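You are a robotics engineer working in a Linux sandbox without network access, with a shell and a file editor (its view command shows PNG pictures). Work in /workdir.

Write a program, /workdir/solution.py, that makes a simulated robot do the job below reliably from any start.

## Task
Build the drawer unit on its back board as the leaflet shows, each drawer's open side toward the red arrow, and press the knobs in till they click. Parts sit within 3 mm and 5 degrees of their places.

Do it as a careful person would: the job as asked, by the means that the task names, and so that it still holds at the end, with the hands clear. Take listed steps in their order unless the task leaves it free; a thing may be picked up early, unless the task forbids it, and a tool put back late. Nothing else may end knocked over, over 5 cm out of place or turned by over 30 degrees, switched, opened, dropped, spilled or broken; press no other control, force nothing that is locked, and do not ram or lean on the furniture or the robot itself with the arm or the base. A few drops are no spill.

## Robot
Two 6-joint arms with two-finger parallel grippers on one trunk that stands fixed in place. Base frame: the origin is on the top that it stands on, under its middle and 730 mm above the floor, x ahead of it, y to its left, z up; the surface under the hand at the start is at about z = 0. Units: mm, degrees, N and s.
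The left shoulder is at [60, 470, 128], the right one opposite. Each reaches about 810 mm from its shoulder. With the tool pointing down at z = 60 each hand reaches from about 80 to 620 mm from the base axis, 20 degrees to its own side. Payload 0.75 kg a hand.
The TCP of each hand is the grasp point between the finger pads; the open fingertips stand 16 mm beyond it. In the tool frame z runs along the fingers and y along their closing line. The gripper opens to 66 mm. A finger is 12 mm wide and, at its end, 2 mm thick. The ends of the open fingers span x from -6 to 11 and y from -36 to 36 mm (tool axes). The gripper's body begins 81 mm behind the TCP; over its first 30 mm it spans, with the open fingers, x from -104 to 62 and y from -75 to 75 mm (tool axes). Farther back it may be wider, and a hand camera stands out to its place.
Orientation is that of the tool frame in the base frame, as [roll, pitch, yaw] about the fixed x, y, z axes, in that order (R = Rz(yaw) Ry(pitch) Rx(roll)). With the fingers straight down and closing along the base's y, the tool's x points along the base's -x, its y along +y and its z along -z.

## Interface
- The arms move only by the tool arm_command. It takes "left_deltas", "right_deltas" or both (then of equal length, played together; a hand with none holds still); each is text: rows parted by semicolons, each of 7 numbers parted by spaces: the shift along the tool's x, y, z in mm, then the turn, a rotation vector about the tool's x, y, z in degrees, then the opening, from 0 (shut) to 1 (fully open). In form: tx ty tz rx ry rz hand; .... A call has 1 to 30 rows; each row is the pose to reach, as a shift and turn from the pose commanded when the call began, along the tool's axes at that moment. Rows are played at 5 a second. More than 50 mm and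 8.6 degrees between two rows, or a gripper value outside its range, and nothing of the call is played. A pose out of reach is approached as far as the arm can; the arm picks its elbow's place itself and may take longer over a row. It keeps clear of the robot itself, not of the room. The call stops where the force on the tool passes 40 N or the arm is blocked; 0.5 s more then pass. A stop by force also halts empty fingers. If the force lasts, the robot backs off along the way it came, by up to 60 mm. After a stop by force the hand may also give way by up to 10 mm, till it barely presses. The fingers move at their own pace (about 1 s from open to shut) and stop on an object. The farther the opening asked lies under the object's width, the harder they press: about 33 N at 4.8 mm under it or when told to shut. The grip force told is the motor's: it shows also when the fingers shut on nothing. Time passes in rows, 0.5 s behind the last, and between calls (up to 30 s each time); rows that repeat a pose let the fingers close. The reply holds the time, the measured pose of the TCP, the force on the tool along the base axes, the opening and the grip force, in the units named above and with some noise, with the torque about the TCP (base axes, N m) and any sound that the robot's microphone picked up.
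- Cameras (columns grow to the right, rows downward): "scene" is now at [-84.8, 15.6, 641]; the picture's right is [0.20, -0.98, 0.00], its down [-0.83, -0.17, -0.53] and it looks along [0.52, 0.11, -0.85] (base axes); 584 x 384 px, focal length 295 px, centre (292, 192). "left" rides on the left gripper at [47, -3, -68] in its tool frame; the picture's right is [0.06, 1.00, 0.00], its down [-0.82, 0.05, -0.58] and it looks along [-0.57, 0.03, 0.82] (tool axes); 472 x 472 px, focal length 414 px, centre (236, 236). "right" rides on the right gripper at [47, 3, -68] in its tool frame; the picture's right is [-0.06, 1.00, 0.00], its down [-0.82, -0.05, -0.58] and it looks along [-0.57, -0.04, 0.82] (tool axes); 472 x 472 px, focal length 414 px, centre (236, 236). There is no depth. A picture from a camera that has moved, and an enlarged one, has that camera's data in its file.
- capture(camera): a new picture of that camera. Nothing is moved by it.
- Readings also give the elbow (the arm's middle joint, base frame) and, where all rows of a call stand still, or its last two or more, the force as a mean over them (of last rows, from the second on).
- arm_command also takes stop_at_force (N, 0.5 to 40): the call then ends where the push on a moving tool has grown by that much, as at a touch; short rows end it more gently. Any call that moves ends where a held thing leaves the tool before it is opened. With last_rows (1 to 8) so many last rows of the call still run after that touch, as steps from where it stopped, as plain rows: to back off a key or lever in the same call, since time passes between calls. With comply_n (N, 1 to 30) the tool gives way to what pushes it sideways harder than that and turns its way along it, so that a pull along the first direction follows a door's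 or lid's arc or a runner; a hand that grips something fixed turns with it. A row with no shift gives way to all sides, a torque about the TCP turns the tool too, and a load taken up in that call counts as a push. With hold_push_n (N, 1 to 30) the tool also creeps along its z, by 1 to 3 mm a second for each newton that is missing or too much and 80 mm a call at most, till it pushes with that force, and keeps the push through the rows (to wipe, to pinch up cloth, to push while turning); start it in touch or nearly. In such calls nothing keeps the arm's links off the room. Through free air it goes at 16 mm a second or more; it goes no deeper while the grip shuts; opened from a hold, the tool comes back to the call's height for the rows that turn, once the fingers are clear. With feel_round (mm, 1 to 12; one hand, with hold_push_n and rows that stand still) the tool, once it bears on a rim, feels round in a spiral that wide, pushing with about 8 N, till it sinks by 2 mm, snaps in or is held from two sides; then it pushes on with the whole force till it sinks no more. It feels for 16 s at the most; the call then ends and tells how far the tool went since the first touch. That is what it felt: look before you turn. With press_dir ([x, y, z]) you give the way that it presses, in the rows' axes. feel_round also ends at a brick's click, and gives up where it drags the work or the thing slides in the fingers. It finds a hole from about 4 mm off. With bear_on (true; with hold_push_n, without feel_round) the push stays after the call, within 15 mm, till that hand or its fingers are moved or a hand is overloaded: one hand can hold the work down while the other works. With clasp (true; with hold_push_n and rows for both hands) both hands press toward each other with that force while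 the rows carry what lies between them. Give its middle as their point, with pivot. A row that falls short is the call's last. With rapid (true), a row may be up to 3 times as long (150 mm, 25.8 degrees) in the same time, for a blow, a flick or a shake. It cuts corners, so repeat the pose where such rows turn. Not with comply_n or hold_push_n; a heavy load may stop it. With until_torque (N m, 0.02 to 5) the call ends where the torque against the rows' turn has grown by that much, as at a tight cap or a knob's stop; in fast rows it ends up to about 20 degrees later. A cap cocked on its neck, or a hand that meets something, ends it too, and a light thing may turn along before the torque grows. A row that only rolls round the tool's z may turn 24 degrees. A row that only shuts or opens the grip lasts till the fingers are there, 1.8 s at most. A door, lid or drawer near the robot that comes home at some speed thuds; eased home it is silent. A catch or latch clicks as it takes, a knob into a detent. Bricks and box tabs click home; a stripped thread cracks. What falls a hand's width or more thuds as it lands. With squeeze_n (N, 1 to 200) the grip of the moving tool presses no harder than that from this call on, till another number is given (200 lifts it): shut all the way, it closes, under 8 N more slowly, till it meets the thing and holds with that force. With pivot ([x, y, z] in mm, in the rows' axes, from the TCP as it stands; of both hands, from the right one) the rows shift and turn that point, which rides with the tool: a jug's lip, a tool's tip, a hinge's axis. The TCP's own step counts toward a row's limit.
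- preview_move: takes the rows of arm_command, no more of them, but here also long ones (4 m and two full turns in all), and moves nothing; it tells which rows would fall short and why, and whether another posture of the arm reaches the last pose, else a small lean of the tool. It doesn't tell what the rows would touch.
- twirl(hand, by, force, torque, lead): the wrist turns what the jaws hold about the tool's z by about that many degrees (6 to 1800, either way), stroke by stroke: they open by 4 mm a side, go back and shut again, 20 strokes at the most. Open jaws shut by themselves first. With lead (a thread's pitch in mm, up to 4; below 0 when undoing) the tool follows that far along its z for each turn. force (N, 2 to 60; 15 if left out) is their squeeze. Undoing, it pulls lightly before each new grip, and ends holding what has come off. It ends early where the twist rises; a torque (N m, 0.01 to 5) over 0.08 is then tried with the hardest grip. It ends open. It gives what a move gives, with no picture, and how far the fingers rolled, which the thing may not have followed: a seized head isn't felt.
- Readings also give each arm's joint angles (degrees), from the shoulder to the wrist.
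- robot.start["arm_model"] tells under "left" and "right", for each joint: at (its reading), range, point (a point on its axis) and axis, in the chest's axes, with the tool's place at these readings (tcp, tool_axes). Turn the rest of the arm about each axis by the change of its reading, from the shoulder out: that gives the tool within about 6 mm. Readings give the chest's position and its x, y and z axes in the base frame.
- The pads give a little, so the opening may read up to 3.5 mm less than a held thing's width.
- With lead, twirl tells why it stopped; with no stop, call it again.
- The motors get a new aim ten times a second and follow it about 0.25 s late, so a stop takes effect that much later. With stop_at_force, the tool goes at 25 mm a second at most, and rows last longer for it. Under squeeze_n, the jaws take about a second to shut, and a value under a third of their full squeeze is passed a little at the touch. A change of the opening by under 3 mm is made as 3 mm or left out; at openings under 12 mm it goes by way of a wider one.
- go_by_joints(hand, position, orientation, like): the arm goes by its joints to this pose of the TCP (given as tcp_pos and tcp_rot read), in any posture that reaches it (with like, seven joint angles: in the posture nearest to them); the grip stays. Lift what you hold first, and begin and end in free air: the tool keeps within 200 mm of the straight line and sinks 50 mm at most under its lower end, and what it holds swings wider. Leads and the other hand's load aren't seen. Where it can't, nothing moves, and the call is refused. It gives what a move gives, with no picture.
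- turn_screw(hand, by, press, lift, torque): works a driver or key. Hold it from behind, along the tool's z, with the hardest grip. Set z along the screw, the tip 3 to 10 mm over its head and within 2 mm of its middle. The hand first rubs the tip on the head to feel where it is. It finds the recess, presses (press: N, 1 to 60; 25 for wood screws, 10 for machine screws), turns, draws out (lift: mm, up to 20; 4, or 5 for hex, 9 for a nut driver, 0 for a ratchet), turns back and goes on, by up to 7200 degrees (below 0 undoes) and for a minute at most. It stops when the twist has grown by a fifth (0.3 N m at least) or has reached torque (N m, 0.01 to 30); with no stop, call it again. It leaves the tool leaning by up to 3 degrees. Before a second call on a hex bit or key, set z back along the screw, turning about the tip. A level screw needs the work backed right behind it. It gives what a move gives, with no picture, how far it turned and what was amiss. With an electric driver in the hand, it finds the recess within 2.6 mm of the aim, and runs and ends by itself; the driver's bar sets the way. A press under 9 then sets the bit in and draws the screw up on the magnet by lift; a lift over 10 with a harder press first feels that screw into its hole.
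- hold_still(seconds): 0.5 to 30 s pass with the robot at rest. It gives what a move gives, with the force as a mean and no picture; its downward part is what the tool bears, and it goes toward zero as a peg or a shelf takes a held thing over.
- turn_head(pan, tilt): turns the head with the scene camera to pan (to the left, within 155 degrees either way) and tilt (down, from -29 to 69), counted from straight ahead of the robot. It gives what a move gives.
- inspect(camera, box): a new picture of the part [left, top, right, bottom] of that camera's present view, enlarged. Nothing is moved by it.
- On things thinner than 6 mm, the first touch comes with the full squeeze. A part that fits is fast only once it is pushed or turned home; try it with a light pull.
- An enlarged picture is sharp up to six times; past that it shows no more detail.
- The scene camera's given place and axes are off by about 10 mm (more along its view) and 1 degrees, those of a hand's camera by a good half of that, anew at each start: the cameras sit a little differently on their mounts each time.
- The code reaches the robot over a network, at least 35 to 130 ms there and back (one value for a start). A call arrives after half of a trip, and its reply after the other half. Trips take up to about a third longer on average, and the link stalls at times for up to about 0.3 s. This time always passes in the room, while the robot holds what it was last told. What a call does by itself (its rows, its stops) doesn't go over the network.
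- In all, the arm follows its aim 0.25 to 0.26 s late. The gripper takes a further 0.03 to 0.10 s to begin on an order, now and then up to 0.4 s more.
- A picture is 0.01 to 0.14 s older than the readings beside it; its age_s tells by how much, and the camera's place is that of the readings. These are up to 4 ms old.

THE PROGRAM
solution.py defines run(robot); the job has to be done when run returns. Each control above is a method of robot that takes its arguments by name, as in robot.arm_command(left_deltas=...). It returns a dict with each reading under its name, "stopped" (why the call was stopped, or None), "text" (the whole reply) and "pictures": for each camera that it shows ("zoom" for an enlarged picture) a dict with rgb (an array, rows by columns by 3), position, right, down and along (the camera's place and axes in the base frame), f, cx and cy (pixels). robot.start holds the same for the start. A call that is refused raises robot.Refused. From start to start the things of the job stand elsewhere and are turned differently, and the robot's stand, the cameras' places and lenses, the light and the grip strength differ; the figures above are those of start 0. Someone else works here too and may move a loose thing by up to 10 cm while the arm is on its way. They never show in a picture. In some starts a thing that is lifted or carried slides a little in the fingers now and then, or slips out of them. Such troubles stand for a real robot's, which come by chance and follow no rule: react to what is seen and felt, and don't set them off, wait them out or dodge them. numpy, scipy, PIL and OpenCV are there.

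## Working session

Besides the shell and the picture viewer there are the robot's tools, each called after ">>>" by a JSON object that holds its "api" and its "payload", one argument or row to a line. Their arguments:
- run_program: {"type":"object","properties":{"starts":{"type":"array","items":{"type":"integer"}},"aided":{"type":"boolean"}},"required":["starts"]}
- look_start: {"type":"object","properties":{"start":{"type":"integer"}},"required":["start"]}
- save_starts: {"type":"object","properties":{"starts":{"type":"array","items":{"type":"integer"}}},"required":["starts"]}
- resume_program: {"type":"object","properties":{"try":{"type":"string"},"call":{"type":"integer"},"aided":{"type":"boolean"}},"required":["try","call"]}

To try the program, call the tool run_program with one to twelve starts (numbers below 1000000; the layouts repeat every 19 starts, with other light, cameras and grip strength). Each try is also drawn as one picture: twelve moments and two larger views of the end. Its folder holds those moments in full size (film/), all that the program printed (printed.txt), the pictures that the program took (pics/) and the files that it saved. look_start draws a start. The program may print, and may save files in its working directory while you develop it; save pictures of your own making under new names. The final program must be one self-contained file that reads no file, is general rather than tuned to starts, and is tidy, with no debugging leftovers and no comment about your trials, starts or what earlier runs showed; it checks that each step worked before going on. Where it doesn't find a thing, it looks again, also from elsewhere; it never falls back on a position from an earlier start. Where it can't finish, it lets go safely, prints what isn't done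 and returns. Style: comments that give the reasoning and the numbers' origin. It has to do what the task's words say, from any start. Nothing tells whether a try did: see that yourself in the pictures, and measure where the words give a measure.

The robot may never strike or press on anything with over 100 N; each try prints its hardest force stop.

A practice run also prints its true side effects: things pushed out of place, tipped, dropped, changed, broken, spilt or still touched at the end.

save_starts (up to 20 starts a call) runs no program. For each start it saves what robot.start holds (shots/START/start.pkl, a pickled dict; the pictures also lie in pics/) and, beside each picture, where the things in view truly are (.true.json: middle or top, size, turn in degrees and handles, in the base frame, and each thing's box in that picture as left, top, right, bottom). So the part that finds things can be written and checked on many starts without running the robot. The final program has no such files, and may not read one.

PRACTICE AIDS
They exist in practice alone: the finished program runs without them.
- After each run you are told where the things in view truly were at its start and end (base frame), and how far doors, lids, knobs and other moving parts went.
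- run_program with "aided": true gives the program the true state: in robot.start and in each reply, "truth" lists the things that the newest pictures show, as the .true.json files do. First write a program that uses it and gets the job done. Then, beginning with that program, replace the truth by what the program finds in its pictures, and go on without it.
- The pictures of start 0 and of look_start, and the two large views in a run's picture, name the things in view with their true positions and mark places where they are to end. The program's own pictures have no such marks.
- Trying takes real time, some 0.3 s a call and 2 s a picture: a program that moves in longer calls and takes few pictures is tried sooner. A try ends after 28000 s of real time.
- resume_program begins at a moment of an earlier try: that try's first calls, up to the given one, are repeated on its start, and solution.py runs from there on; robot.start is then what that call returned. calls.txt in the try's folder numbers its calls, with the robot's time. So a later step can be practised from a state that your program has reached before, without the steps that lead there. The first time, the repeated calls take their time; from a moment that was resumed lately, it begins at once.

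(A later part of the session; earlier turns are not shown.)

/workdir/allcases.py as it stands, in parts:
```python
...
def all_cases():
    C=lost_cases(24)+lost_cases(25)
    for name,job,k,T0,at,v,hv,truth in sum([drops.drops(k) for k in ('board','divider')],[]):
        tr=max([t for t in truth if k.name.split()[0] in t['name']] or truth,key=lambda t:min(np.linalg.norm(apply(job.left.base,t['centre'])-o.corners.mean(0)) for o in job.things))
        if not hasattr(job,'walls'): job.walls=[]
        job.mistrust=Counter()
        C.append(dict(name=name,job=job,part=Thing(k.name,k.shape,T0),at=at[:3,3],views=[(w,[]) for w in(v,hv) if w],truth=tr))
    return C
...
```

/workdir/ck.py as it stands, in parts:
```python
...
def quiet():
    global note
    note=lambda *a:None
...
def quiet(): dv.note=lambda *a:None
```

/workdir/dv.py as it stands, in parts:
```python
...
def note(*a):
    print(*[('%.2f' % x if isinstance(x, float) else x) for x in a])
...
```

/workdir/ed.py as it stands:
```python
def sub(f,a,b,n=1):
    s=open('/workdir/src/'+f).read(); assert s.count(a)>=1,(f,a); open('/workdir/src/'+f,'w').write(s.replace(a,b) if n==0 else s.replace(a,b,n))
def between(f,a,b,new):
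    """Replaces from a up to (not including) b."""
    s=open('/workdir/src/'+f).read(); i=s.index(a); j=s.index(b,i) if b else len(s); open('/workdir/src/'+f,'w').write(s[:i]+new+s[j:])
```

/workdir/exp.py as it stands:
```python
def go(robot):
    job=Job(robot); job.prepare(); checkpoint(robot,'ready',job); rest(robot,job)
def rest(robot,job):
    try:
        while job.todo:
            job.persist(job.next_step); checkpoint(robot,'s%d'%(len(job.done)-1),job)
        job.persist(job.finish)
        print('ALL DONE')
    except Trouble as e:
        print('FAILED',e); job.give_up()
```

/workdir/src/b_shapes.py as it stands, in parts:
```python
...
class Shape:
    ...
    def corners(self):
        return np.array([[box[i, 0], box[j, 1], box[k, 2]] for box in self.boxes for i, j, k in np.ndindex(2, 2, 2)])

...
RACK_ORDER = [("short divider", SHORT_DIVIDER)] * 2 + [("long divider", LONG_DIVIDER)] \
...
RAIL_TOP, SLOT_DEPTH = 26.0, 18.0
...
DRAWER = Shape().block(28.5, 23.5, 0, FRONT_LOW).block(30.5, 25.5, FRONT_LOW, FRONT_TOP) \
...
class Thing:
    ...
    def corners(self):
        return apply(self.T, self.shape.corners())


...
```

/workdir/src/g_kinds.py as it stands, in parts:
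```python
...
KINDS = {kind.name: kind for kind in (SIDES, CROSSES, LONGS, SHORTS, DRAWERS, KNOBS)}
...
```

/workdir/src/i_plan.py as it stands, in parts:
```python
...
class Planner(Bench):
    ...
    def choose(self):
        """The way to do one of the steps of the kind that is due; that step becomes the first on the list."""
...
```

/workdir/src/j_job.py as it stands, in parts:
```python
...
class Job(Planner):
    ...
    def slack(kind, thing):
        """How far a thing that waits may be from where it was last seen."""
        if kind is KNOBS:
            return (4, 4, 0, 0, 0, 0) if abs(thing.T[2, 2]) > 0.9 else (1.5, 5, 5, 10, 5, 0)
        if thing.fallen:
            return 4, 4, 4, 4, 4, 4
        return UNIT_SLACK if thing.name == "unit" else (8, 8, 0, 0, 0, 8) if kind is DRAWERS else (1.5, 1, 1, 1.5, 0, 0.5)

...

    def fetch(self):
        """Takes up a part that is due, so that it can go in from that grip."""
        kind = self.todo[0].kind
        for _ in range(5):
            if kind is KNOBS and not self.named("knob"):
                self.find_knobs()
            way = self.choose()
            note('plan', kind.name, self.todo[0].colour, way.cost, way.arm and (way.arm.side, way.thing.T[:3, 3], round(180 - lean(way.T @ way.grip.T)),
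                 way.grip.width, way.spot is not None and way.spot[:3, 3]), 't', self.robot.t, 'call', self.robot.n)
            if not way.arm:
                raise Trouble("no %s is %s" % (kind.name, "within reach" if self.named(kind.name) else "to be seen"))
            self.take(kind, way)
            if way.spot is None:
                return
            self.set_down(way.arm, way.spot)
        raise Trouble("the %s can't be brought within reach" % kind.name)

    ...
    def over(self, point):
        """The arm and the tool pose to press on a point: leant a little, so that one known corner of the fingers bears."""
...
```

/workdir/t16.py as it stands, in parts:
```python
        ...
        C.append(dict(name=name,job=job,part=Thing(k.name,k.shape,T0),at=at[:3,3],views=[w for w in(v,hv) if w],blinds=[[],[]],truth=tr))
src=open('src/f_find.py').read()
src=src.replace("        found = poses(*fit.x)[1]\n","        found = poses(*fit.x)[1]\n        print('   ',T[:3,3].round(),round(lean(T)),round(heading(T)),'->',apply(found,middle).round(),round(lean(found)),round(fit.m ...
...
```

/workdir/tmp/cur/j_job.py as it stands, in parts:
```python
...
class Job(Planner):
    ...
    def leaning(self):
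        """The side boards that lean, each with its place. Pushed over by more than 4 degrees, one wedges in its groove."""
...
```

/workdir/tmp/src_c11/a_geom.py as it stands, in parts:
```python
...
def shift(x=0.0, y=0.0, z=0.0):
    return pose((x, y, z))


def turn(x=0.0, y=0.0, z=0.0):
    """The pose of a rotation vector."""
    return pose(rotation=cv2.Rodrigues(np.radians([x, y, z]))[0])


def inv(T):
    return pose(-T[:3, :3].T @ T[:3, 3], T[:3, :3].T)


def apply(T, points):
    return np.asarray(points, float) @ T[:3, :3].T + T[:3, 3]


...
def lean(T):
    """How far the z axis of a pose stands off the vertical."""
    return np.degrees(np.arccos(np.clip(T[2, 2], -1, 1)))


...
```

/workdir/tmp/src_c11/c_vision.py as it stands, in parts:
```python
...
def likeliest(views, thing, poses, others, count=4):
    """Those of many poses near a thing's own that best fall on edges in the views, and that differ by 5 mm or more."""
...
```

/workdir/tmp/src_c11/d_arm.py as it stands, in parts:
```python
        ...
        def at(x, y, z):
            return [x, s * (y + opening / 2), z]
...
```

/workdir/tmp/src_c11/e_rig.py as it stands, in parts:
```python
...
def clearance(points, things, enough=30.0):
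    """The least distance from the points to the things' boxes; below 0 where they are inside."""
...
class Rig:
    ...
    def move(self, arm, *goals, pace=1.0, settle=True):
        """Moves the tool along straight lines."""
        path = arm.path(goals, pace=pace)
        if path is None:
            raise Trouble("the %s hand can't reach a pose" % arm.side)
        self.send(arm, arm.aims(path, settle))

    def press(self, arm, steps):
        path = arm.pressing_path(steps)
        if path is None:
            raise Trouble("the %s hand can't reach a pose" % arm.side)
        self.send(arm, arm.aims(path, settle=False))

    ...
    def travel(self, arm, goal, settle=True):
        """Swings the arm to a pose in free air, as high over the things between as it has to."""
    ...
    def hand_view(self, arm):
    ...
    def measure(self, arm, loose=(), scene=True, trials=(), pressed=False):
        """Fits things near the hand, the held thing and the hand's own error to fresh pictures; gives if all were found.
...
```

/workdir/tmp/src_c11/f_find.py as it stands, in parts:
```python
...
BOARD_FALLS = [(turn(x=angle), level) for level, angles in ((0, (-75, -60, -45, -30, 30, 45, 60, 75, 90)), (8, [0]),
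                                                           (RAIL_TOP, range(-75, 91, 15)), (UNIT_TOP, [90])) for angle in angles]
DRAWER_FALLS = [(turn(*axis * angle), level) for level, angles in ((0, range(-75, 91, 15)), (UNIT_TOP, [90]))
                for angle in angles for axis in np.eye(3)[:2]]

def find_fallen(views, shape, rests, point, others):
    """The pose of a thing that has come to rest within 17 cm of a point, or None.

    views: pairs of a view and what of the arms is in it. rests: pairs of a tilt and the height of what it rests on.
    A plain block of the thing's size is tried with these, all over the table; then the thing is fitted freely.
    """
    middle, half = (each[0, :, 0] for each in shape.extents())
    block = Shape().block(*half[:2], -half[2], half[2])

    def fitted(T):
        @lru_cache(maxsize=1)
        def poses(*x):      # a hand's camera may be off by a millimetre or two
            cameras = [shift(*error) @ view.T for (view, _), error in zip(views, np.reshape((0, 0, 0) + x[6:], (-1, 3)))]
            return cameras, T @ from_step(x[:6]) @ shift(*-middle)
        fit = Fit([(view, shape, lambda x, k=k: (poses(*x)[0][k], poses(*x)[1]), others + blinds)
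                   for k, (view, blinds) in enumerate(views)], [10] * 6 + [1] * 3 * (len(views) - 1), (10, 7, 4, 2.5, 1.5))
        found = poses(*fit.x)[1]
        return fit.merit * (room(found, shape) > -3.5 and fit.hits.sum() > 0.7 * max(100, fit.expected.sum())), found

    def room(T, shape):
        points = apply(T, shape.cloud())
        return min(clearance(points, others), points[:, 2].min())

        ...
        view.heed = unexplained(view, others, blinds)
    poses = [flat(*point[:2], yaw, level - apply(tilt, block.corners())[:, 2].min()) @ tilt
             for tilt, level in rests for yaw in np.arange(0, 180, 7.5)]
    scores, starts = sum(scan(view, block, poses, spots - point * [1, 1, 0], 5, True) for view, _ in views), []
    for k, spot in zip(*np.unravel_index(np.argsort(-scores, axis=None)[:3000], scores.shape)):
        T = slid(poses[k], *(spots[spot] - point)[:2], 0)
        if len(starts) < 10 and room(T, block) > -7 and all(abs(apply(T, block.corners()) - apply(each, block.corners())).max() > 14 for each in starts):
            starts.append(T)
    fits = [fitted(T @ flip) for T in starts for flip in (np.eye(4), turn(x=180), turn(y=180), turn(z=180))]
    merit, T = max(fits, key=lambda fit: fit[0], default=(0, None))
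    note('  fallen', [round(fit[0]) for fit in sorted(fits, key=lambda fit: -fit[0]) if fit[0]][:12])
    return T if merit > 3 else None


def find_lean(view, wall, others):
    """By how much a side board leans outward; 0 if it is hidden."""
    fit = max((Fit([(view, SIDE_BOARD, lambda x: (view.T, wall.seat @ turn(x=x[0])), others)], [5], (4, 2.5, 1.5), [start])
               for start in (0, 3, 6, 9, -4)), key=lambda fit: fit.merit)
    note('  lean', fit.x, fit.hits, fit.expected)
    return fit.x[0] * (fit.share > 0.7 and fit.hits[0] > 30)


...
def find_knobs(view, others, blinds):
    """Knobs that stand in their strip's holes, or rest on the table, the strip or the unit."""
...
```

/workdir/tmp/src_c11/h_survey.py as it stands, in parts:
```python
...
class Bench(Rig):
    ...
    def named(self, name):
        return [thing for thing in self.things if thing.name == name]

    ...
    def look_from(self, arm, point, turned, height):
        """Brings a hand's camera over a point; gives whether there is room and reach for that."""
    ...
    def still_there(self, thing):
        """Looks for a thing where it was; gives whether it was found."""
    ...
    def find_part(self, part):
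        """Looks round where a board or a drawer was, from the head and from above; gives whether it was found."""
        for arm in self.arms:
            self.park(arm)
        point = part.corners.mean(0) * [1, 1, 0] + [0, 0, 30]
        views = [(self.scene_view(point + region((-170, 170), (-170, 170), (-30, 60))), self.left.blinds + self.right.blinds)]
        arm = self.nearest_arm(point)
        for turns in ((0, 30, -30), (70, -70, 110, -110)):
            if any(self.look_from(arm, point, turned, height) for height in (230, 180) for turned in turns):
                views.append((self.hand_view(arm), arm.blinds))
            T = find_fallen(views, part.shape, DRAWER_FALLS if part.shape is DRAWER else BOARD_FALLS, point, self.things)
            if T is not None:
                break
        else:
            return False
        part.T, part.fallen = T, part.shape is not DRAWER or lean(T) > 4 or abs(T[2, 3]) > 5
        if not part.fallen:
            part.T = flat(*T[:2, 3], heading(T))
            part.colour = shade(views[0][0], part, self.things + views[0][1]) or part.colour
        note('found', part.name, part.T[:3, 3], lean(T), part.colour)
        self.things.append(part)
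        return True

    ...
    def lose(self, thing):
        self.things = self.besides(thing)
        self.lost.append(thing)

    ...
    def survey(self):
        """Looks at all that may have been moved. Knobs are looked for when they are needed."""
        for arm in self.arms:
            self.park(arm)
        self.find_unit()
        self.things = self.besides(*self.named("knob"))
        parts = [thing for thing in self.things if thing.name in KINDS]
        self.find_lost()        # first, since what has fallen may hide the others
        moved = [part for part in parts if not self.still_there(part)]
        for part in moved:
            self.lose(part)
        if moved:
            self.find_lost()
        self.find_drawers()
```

```bash
cd /workdir; export OMP_NUM_THREADS=1 OPENBLAS_NUM_THREADS=1; cat > /tmp/e6.py <<'EOF'
from ed import *
sub('f_find.py','''def find_fallen(views''','''def leaning(shape, neighbour, side, angle, foot, along, give):
    """The pose of a board that leans on one in the rack, which gives way by some mm; foot: the height that it stands at."""
    (_, half, top), (_, thick, height), cos = shape.corners().max(0), neighbour.shape.corners().max(0), np.cos(np.radians(angle))
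    foot -= neighbour.T[2, 3]
    below = min(top, (height - foot) / cos)
    return neighbour.T @ shift(along, side * (thick - give), foot + below * cos) @ turn(x=side * angle) @ shift(0, side * half, -below)


def find_fallen(views''')
sub('f_find.py','"""The pose of a thing that has come to rest within 17 cm of a point, or None.','"""The merit and the pose of the best fit for a thing that has come to rest within 17 cm of a point.')
sub('f_find.py','''        return fit.merit * (room(found, shape) > -3.5 and fit.hits.sum() > 0.7 * max(100, fit.expected.sum())), found
''','''        free = room(found, shape) > -4 and clearance(apply(found, [middle]), others) > 0
        return fit.merit * (free and fit.hits.sum() > 0.65 * max(100, fit.expected.sum())), found
''')
between('f_find.py','    fits = [fitted(T @ flip)','def find_lean','''    # A board that leans on its neighbour shows too little for that.
    for board in (each for each in others if (each.name, each.shape) in RACK_ORDER and shape is not DRAWER):
        across = apply(inv(board.T), point)[1]
        if abs(across) < 60:
            poses = [leaning(shape, board, np.sign(across), *each) for each in
                     product((23, 8, 11, 14, 17, 20, 26, 29, 32, 35), (20, RAIL_TOP), sorted(range(-32, 33, 4), key=abs), (0, 3))]
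            starts += [T @ shift(*middle) for T in likeliest([view for view, _ in views], Thing("", shape, poses[0]), poses, others, 3)]
    fits = [fitted(T @ flip) for T in starts for flip in (np.eye(4), turn(x=180), turn(y=180), turn(z=180))]
    note('  fallen', [round(fit[0]) for fit in sorted(fits, key=lambda fit: -fit[0]) if fit[0]][:12])
    return max(fits, key=lambda fit: fit[0], default=(0, None))


''')
between('h_survey.py','''        for turns in ((0, 30, -30), (70''','''        part.T, part.fallen = T''','''        for turns in ((0, 30, -30), (80, 110, 50), (-80, -110, -50)):
            if any(self.look_from(arm, point, turned, height) for height in (230, 180) for turned in turns):
                views.append((self.hand_view(arm), arm.blinds))
            merit, T = find_fallen(views, part.shape, DRAWER_FALLS if part.shape is DRAWER else BOARD_FALLS, point, self.things)
            if merit > 15:      # a chance fit to other things' edges reaches about 10
                break
        if merit < 4:
            return False
''')
sub('h_survey.py','''        moved = [part for part in parts if not self.still_there(part)]
''','''        # A board in the rack may be hidden by one that has fallen, but can't have gone far.
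        moved = [part for part in parts if not self.still_there(part) and (part.fallen or part.shape is DRAWER)]
''')
sub('j_job.py','''    def fetch(self):''','''    def stand_up(self, kind, board):
        """Rights a board that leans on another, since too little of it stands out to be gripped.

        The shut fingertips bear on its top edge and draw it round its foot, which mostly rests in a slot's mouth and drops in.
        """
        def tops():
            T = board.T if lean(board.T) < 90 else board.T @ shift(z=kind.top) @ turn(y=180)
            angle = np.degrees(np.arcsin(T[2, 1]))
            foot = shift(y=-np.sign(angle) * kind.half[1])
            return [T @ foot @ turn(x=-part * angle) @ inv(foot) @ shift(z=kind.top) for part in np.linspace(0, 1, 5)]

        point = tops()[0][:3, 3]
        arm, tool = self.over(point)
        arm.aim_opening = 0
        self.travel(arm, shift(z=30) @ tool)
        self.measure(arm, [(board, self.slack(kind, board))], scene=False)
        steps = [(shift(*top[:3, 3] - point) @ tool @ shift(x=3), -3 * top[:3, 2], top[:3, 3], 4) for top in tops()]
        self.move(arm, shift(z=8) @ steps[0][0], pace=0.4, settle=False)
        self.lose(board)
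        self.press(arm, steps + steps[-1:])
        self.move(arm, shift(z=40) @ arm.tool, pace=0.3)
        self.survey()

    def fetch(self):''')
sub('j_job.py','''                self.find_knobs()
            way = self.choose()''','''                self.find_knobs()
            for board in self.named(kind.name) if not kind.rests else ():
                if 7 < min(lean(board.T), 180 - lean(board.T)) < 45 and self.mistrust[kind] < 3:
                    self.mistrust[kind] += 1        # after three tries the grips have their turn
                    note('stand up', lean(board.T))
                    self.stand_up(kind, board)
                    break
            way = self.choose()''')
EOF
python3 /tmp/e6.py; ./build.sh exp_lean.py; cat > t20.py <<'EOF'
from allcases import *
quiet()
for c in all_cases()[int(sys.argv[1])::2]:
    part=c['part']; t=time.time(); job=c['job']
    merit,T=find_fallen(c['views'],part.shape,BOARD_FALLS,c['at'],job.things)
    tr=c['truth']; ctr=apply(job.left.base,tr['centre']) if tr else np.zeros(3)
    print(c['name'],part.name[:5],tr and tr['tilt'],'merit',round(merit),'err',np.linalg.norm(apply(T,[0,0,KINDS[part.name].top/2])-ctr).round(),round(lean(T)),'%.0fs'%(time.time()-t),flush=True)
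EOF
(python3 t20.py 0 & python3 t20.py 1; wait) | paste - - | column -t -s$'\t'
```

```text
2485 solution.pybash: column: command not found
```

```bash
cd /workdir; export OMP_NUM_THREADS=1 OPENBLAS_NUM_THREADS=1; (python3 t20.py 0 & python3 t20.py 1; wait) 2>&1 | paste - - 
```

```text
024/1:124 side  0 merit 48 err 1.0 0 13s	024/1:60 side  0 merit 38 err 2.0 0 14s
024/3:38 side  0 merit 48 err 7.0 0 13s	024/1:210 cross 90 merit 58 err 3.0 90 13s
024/3:190 cross 0 merit 48 err 7.0 0 13s	024/3:105 side  0 merit 42 err 7.0 0 13s
024/3:286 short 0 merit 36 err 6.0 0 11s	024/33:60 side  10 merit 44 err 5.0 170 14s
024/4:282 short 0 merit 27 err 6.0 0 13s	024/4:40 side  19 merit 39 err 7.0 160 15s
024/4:345 short 90 merit 51 err 7.0 90 11s	024/44:119 cross 0 merit 52 err 2.0 0 13s
024/44:245 short 23 merit 0 err 73.0 83 13s	024/6:77 side  0 merit 45 err 2.0 180 13s
024/6:226 long  0 merit 61 err 1.0 0 14s	025/0:41 side  0 merit 44 err 4.0 0 14s
025/0:126 side  27 merit 41 err 3.0 153 12s	025/12:41 side  112 merit 46 err 7.0 112 11s
025/12:132 side  180 merit 49 err 6.0 0 10s	025/12:193 cross 0 merit 0 err 28.0 10 15s
025/12:305 long  90 merit 50 err 7.0 90 13s	025/2:41 side  0 merit 48 err 3.0 0 13s
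025/2:125 side  0 merit 47 err 3.0 0 14s	025/2:183 cross 0 merit 49 err 3.0 0 16s
025/2:273 cross 90 merit 38 err 3.0 90 13s	025/2:357 long  26 merit 39 err 3.0 26 13s
025/2:533 short 111 merit 47 err 2.0 111 11s	025/5:63 side  0 merit 48 err 6.0 0 13s
025/5:140 side  0 merit 45 err 6.0 0 13s	0/d0 side  0 merit 50 err 1038.0 0 12s
025/5:229 cross 28 merit 0 err 10.0 49 26s	15/d0 side  90 merit 44 err 393.0 0 13s
15/d2 cross 90 merit 43 err 405.0 90 13s	14/d0 side  23 merit 0 err 14.0 49 15s
26/d0 cross 64 merit 45 err 265.0 0 12s	15/d1 cross 0 merit 51 err 4.0 180 14s
37/d0 side  0 merit 47 err 353.0 90 13s	2/d0 side  90 merit 33 err 257.0 90 13s
26/d2 short 0 merit 51 err 4.0 0 12s	33/d0 cross 90 merit 48 err 326.0 0 13s
33/d1 long  0 merit 64 err 4.0 0 12s	26/d1 long  0 merit 61 err 5.0 0 13s
33/d3 short 90 merit 51 err 344.0 90 11s	26/d3 short 101 merit 48 err 266.0 90 10s
33/d2 short 0 merit 49 err 4.0 0 11s	
```

```bash
cd /workdir && ls && cat build.sh && wc -l src/*
```

```text
__pycache__
allcases.py
build.sh
cal0.py
cases.py
ck.py
devlib.py
devrec.py
dg.py
drops.py
dv.py
ed.py
exp.py
exp1.py
exp_drop.py
exp_lean.py
exp_m.py
fr.py
fr2.py
lostcase.py
meas.py
mont.py
pfit.py
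pics
rp.sh
runs
shots
slide.py
slips.py
sn.py
solution.py
src
srv0.py
srv1.py
srv2.py
start0
summ.py
t.py
t1.py
t10.py
t11.py
t12.py
t13.py
t14.py
t15.py
t16.py
t17.py
t18.py
t19.py
t2.py
t20.py
t3.py
t4.py
t5.py
t6.py
t7.py
t8.py
t9.py
tm.py
tmp
tr.py
tw.py
vis0.py
#!/bin/bash
# build.sh [exp.py]: with an argument, a development build
cd /workdir
if [ -n "$1" ]; then cat src/[a-y]_*.py devrec.py "$1" > solution.py; else cat src/[a-z]_*.py > solution.py; fi
python3 -m py_compile solution.py && wc -l solution.py
    69 src/a_geom.py
   239 src/b_shapes.py
   269 src/c_vision.py
   255 src/d_arm.py
   274 src/e_rig.py
   189 src/f_find.py
   206 src/g_kinds.py
   216 src/h_survey.py
   218 src/i_plan.py
   462 src/j_job.py
    17 src/z_run.py
  2414 total
```

```bash
cd /workdir && cat src/a_geom.py src/b_shapes.py
```

```text
from collections import Counter, namedtuple
from functools import lru_cache
from itertools import product

import numpy as np
import cv2
from scipy.ndimage import gaussian_filter1d
from scipy.optimize import least_squares
from scipy.spatial.transform import Rotation

# ---------------------------------------------------------------- poses
# A pose is a 4 x 4 matrix; lengths are in mm, angles in degrees.


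def pose(position=(0, 0, 0), rotation=np.eye(3)):
    T = np.eye(4)
    T[:3, :3], T[:3, 3] = rotation, position
    return T


def shift(x=0.0, y=0.0, z=0.0):
    return pose((x, y, z))


def turn(x=0.0, y=0.0, z=0.0):
    """The pose of a rotation vector."""
    return pose(rotation=cv2.Rodrigues(np.radians([x, y, z]))[0])


def inv(T):
    return pose(-T[:3, :3].T @ T[:3, 3], T[:3, :3].T)


def apply(T, points):
    return np.asarray(points, float) @ T[:3, :3].T + T[:3, 3]


def to_step(T):
    """Shift and rotation vector of a pose, as six numbers."""
    return np.r_[T[:3, 3], Rotation.from_matrix(T[:3, :3]).as_rotvec(degrees=True)]


def from_step(step):
    return shift(*step[:3]) @ turn(*step[3:])


def unit(v):
    v = np.asarray(v, float)
    return v / np.maximum(np.linalg.norm(v, axis=-1, keepdims=True), 1e-12)


def wrap(angle):
    return (angle + 180.0) % 360.0 - 180.0


def heading(T):
    return np.degrees(np.arctan2(T[1, 0], T[0, 0]))


def lean(T):
    """How far the z axis of a pose stands off the vertical."""
    return np.degrees(np.arccos(np.clip(T[2, 2], -1, 1)))


def flat(x, y, yaw, z=0.0):
    return shift(x, y, z) @ turn(z=yaw)


DOWN = turn(y=180)      # the tool pointing down, its camera looking along the base's x


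# ---------------------------------------------------------------- the kit's shapes
class Shape:
    """The edges that a camera can see of a thing, and boxes that stand for its bulk."""

    def __init__(self):
        self.samples = np.zeros((0, 13))    # point, direction, the two faces' normals, rounding (-1: smooth)
        self.boxes = []

    def edge(self, a, b, first, second, rounding=0.0, margin=1.2, spacing=1.5):
        a, b = np.array(a, float), np.array(b, float)
        length = np.linalg.norm(b - a)
        margin = min(margin, 0.35 * length)
        along = np.linspace(margin, length - margin, max(5, int(length / spacing)))
        rest = np.r_[unit(b - a), first, second, rounding]
        rows = np.c_[a + along[:, None] * rest[:3], np.tile(rest, (len(along), 1))]
        self.samples = np.r_[self.samples, rows]
        return self

    def prism(self, outline, low, high, frame=np.eye(4), rounding=0.0):
        """The edges of an anticlockwise outline, drawn out along the frame's z."""
        corners = np.array(outline, float)
        sides = unit(np.roll(corners, -1, 0) - corners)
        normals = np.c_[sides[:, 1], -sides[:, 0], 0 * sides[:, 0]] @ frame[:3, :3].T
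        for i, (a, b) in enumerate(zip(corners, np.roll(corners, -1, 0))):
            for z, up in ((low, -1), (high, 1)):
                self.edge(apply(frame, [*a, z]), apply(frame, [*b, z]), normals[i], up * frame[:3, 2], rounding)
            if sides[i - 1, 0] * sides[i, 1] > sides[i - 1, 1] * sides[i, 0]:       # an outer corner
                self.edge(apply(frame, [*a, low]), apply(frame, [*a, high]), normals[i - 1], normals[i], rounding)
        return self

    def mark(self, outline, z):
        """A figure that is painted on a face that looks up."""
        for a, b in zip(outline, outline[1:] + outline[:1]):
            self.edge([*a, z], [*b, z], UP, UP, margin=0.8, spacing=1.0)
        return self

    def ring(self, x, y, z, radius, count=24):
        angles = np.radians(np.arange(count) * 360 / count)
        out, zero = np.c_[np.cos(angles), np.sin(angles), 0 * angles], np.zeros((count, 1))
        rows = np.c_[[x, y, z] + radius * out, np.cross(UP, out), zero + UP, zero + UP, zero]
        self.samples = np.r_[self.samples, rows]
        return self

    def lathe(self, profile, count=36):
        """A body turned about z from (radius, z) corners. Its lengthwise edges count only as outlines."""
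        corners = np.array(profile, float)
        sides = unit(np.diff(corners, axis=0))
        normals = np.r_[[-UP], np.c_[sides[:, 1], 0 * sides[:, 1], -sides[:, 0]], [UP]]
        points = np.c_[corners[:, 0], 0 * corners[:, 0], corners[:, 1]]
        section, before, after = Shape(), turn(z=-180 / count), turn(z=180 / count)
        for k, point in enumerate(points):
            if k and sides[k - 1, 1] > 0:
                section.edge(points[k - 1], point, apply(before, normals[k]), apply(after, normals[k]), -1, 0.5, 0.8)
            if np.cross(normals[k + 1], normals[k])[1] > 0:     # an outer corner
                section.samples = np.r_[section.samples, [[*point, 0, 1, 0, *normals[k], *normals[k + 1], 0]]]
        for k in range(count):
            turned = apply(turn(z=k * 360 / count), section.samples[:, :12].reshape(-1, 3)).reshape(-1, 12)
            self.samples = np.r_[self.samples, np.c_[turned, section.samples[:, 12]]]
        return self

    def box(self, low, high):
        self.boxes.append(np.sort(np.array([low, high], float), axis=0))
        return self

    def block(self, x, y, low, high):
        return self.prism(rectangle(x, y), low, high, rounding=0.6).box([-x, -y, low], [x, y, high])

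    def add(self, shape, T=np.eye(4)):
        """Takes in a shape that stands square to this one."""
        directions = (shape.samples[:, 3:12].reshape(-1, 3) @ T[:3, :3].T).reshape(-1, 9)
        self.samples = np.r_[self.samples, np.c_[apply(T, shape.samples[:, :3]), directions, shape.samples[:, 12]]]
        for box in shape.boxes:
            self.box(*apply(T, box))
        return self

    @lru_cache(maxsize=None)
    def corners(self):
        return np.array([[box[i, 0], box[j, 1], box[k, 2]] for box in self.boxes for i, j, k in np.ndindex(2, 2, 2)])

    @lru_cache(maxsize=None)
    def extents(self):
        """The middles and half sizes, as columns, of a box round the whole and then of each box."""
        boxes = np.array([[self.corners().min(0), self.corners().max(0)], *self.boxes])[..., None]
        return boxes.mean(1), np.ptp(boxes, axis=1) / 2

    @lru_cache(maxsize=None)
    def cloud(self, spacing=12.0):
        """Points all over the boxes' faces."""
        points = []
        for low, high in self.boxes:
            counts = np.ceil((high - low) / spacing).astype(int)
            grid = np.indices(counts + 1).reshape(3, -1).T / counts
            points.append(low + (high - low) * grid[((grid == 0) | (grid == 1)).any(1)])
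        return np.concatenate(points)


def rectangle(x, y, middle=(0, 0)):
    return [(middle[0] + i * x, middle[1] + j * y) for i, j in ((-1, -1), (1, -1), (1, 1), (-1, 1))]


UP = np.array([0.0, 0.0, 1.0])

# All sizes were measured on the kit's parts in enlarged pictures. The unit's frame lies on the back
# board's upper face, in the middle between the grooves: x along the cross boards, y toward the arrow.
BACK_THICK, GROOVE_DEPTH, WALL_TOP = 18.0, 8.0, 75.0
SIDE_X, CROSS_Y, DIVIDER_X = 99.0, 57.0, 32.0
PLAY = 0.25             # on each side of a board in its groove


def back_board_shape():
    shape = Shape().prism(rectangle(115, 92.5, (0, 12.5)), -BACK_THICK, 0, rounding=0.6)
    inner, outer, end = SIDE_X - 6 - PLAY, SIDE_X + 6 + PLAY, 71 + PLAY
    near, far = CROSS_Y - 6 - PLAY, CROSS_Y + 6 + PLAY
    for s in (1, -1):
        shape.edge([s * outer, -end, 0], [s * outer, end, 0], UP, [-s, 0, 0])
        shape.edge([s * inner, -near, 0], [s * inner, near, 0], UP, [s, 0, 0])
        shape.edge([-inner, s * near, 0], [inner, s * near, 0], UP, [0, s, 0])
        shape.edge([-inner, s * far, 0], [inner, s * far, 0], UP, [0, -s, 0])
        for t in (1, -1):
            shape.edge([s * inner, t * end, 0], [s * outer, t * end, 0], UP, [0, -t, 0])
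            shape.edge([s * inner, t * far, 0], [s * inner, t * end, 0], UP, [s, 0, 0])
        shape.box([s * outer, -80, -GROOVE_DEPTH], [s * 115, 105, 0])
        shape.box([-inner, s * far, -GROOVE_DEPTH], [inner, s * end, 0])
    shape.box([-115, end, -GROOVE_DEPTH], [115, 105, 0]).box([-115, -80, -GROOVE_DEPTH], [115, -end, 0])
    shape.box([-inner, -near, -GROOVE_DEPTH], [inner, near, 0])
    shape.box([-115, -80, -BACK_THICK], [115, 105, -GROOVE_DEPTH])
    return shape.mark([(-17.3, 76.5), (17.3, 76.5), (0, 97.7)], 0)


# A board's frame lies in the middle of its lower edge: x along it, z up, its grooves on the side of +y.
def grooved_shape(length, grooves):
    outline = [(-length / 2, -6), (length / 2, -6), (length / 2, 6)]
    for middle, width in sorted(grooves, reverse=True):
        a, b = middle + width / 2 + PLAY, middle - width / 2 - PLAY
        outline += [(a, 6), (a, 2.25), (b, 2.25), (b, 6)]
    shape = Shape().prism(outline + [(-length / 2, 6)], 0, 83, rounding=0.6)
    ends = [p[0] for p in outline[2:] if p[1] == 6] + [-length / 2]
    for a, b in zip(ends[::2], ends[1::2]):
        shape.box([a, 2.25, 0], [b, 6, 83])
    return shape.box([-length / 2, -6, 0], [length / 2, 2.25, 83])


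def divider_shape(length, slots, from_top):
    """A 6 mm board with slots through half its height."""
    half, lower, upper, shape = length / 2, [], [], Shape()
    cuts = [x + s * (3 + PLAY) for x in slots for s in (-1, 1)]
    for a, b in zip(cuts[::2], cuts[1::2]):
        if from_top:
            upper = [(b, 75), (b, 37.25), (a, 37.25), (a, 75)] + upper
        else:
            lower += [(a, 0), (a, 37.75), (b, 37.75), (b, 0)]
    for a, b in zip([-half] + cuts[1::2], cuts[::2] + [half]):
        shape.box([a, -3, 0], [b, 3, 75])
    shape.box([-half, -3, 0 if from_top else 37.75], [half, 3, 37.25 if from_top else 75])
    outline = [(-half, 0)] + lower + [(half, 0), (half, 75)] + upper + [(-half, 75)]
    return shape.prism(outline, -3, 3, turn(x=90), rounding=0.6)


BACK_BOARD = back_board_shape()
SIDE_BOARD = grooved_shape(142, [(-CROSS_Y, 12), (0, 6), (CROSS_Y, 12)])
CROSS_BOARD = grooved_shape(193, [(-DIVIDER_X, 6), (DIVIDER_X, 6)])
LONG_DIVIDER = divider_shape(193, [-DIVIDER_X, DIVIDER_X], True)
SHORT_DIVIDER = divider_shape(109, [0], False)

# The rack holds the boards upright, 8 mm above the table and 41 mm apart.
RACK_ORDER = [("short divider", SHORT_DIVIDER)] * 2 + [("long divider", LONG_DIVIDER)] \
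    + [("cross board", CROSS_BOARD)] * 2 + [("side board", SIDE_BOARD)] * 2
RACK_PLACES = [flat(41 * (k - 3), 0, -90, 8) for k in range(7)]
RACK = Shape()
for (_, board), place in zip(RACK_ORDER, RACK_PLACES):
    RACK.add(board, place)
RAIL_TOP, SLOT_DEPTH = 26.0, 18.0
RAILS = Shape()
SLOT_WALLS = [place[0, 3] + s * (board.corners()[:, 1].max() + 0.4) for (_, board), place in zip(RACK_ORDER, RACK_PLACES) for s in (-1, 1)]
for y in (-35, 35):
    RAILS.box([-145, y - 11, 0], [145, y + 11, 8])
    for a, b in zip([-145] + SLOT_WALLS[1::2], SLOT_WALLS[::2] + [145]):
        RAILS.mark(rectangle((b - a) / 2, 11, ((a + b) / 2, y)), RAIL_TOP).box([a, y - 11, 8], [b, y + 11, RAIL_TOP])

# A drawer stands on its back, with its front up; its label and its open side lie toward +y.
FRONT_LOW, FRONT_TOP, HOLE_Y = 75.5, 88.5, -5.0
DRAWER_FRONT = Shape().mark(rectangle(30.3, 25.3), FRONT_TOP).mark(rectangle(16.5, 4.05, (0, 16.65)), FRONT_TOP) \
    .ring(0, HOLE_Y, FRONT_TOP, 5.1)
DRAWER = Shape().block(28.5, 23.5, 0, FRONT_LOW).block(30.5, 25.5, FRONT_LOW, FRONT_TOP) \
    .mark(rectangle(16.5, 4.05, (0, 16.65)), FRONT_TOP).ring(0, HOLE_Y, FRONT_TOP, 5.1) \
    .add(Shape().mark(rectangle(23.5, 35.25, (0, -40.25)), 23.5), turn(x=-90))        # the rim of its 5 mm walls

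# A knob's frame lies at the tip of its 8 mm peg, z toward its head.
PEG, KNOB_TOP, KNOB_RADIUS = 8.0, 26.0, 9.0
KNOB = Shape().lathe([(3, 0), (4, 1), (4, 8), (6, 8), (5, 14), (8, 14), (9, 15), (9, 24), (7, 26)]) \
    .box([-6.3, -6.3, 15], [6.3, 6.3, 25]).box([-8.3, -3.4, 15], [8.3, 3.4, 25]).box([-3.4, -8.3, 15], [3.4, 8.3, 25]) \
    .box([-2.8, -2.8, 1], [2.8, 2.8, 15])
LYING = shift(z=KNOB_RADIUS) @ turn(y=-90) @ shift(z=-13)       # a knob on its side, its peg toward +x
KNOB_ABOUT_NECK = Shape().add(KNOB, shift(z=-15))

# In N, from the volumes of the wood and the brass.
WEIGHTS = {"side board": 0.65, "cross board": 0.85, "long divider": 0.4, "short divider": 0.2, "drawer": 0.6, "knob": 0.3}

# What stands about: the knobs' strip, the tray of the kit next door, the leaflet and the cameras' pole.
STRIP = Shape().block(145, 16, 0, 17)
for k in range(6):
    STRIP.ring(50 * k - 125, 0, 17, 5.2)
TRAY = Shape().block(130, 55, 0, 23).box([-120, -45, 23], [120, 45, 42])
LEAFLET_LEAN = turn(y=30)
LEAFLET = Shape().prism(rectangle(0.5, 211, (0.5, 0)), 0, 305).box([0, -211, 0], [1, 211, 305])
POLE = Shape().box([-48, -48, 0], [48, 48, 20])
for z in range(0, 400, 80):         # it leans back to the head's axis, 160 mm behind its foot
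    POLE.box([-45 - 0.27 * z, -25, z], [25 - 0.27 * z, 25, z + 80])


class Thing:
    def __init__(self, name, shape, T, colour=None, fallen=False):
        self.name, self.shape, self.T, self.colour, self.fallen = name, shape, T, colour, fallen

    @property
    def corners(self):
        return apply(self.T, self.shape.corners())


class Wall(Thing):
    """A side board in its groove: it goes with the unit, but leans outward at a touch."""

    def __init__(self, unit, place):
        self.unit, self.place = unit, place
        super().__init__("wall", SIDE_BOARD, self.seat)

    @property
    def seat(self):
        return self.unit.T @ self.place

    @property
    def T(self):
        return self.seat @ turn(x=self.lean)

    @T.setter
    def T(self, T):
        self.lean = to_step(inv(self.seat) @ T)[3]
```

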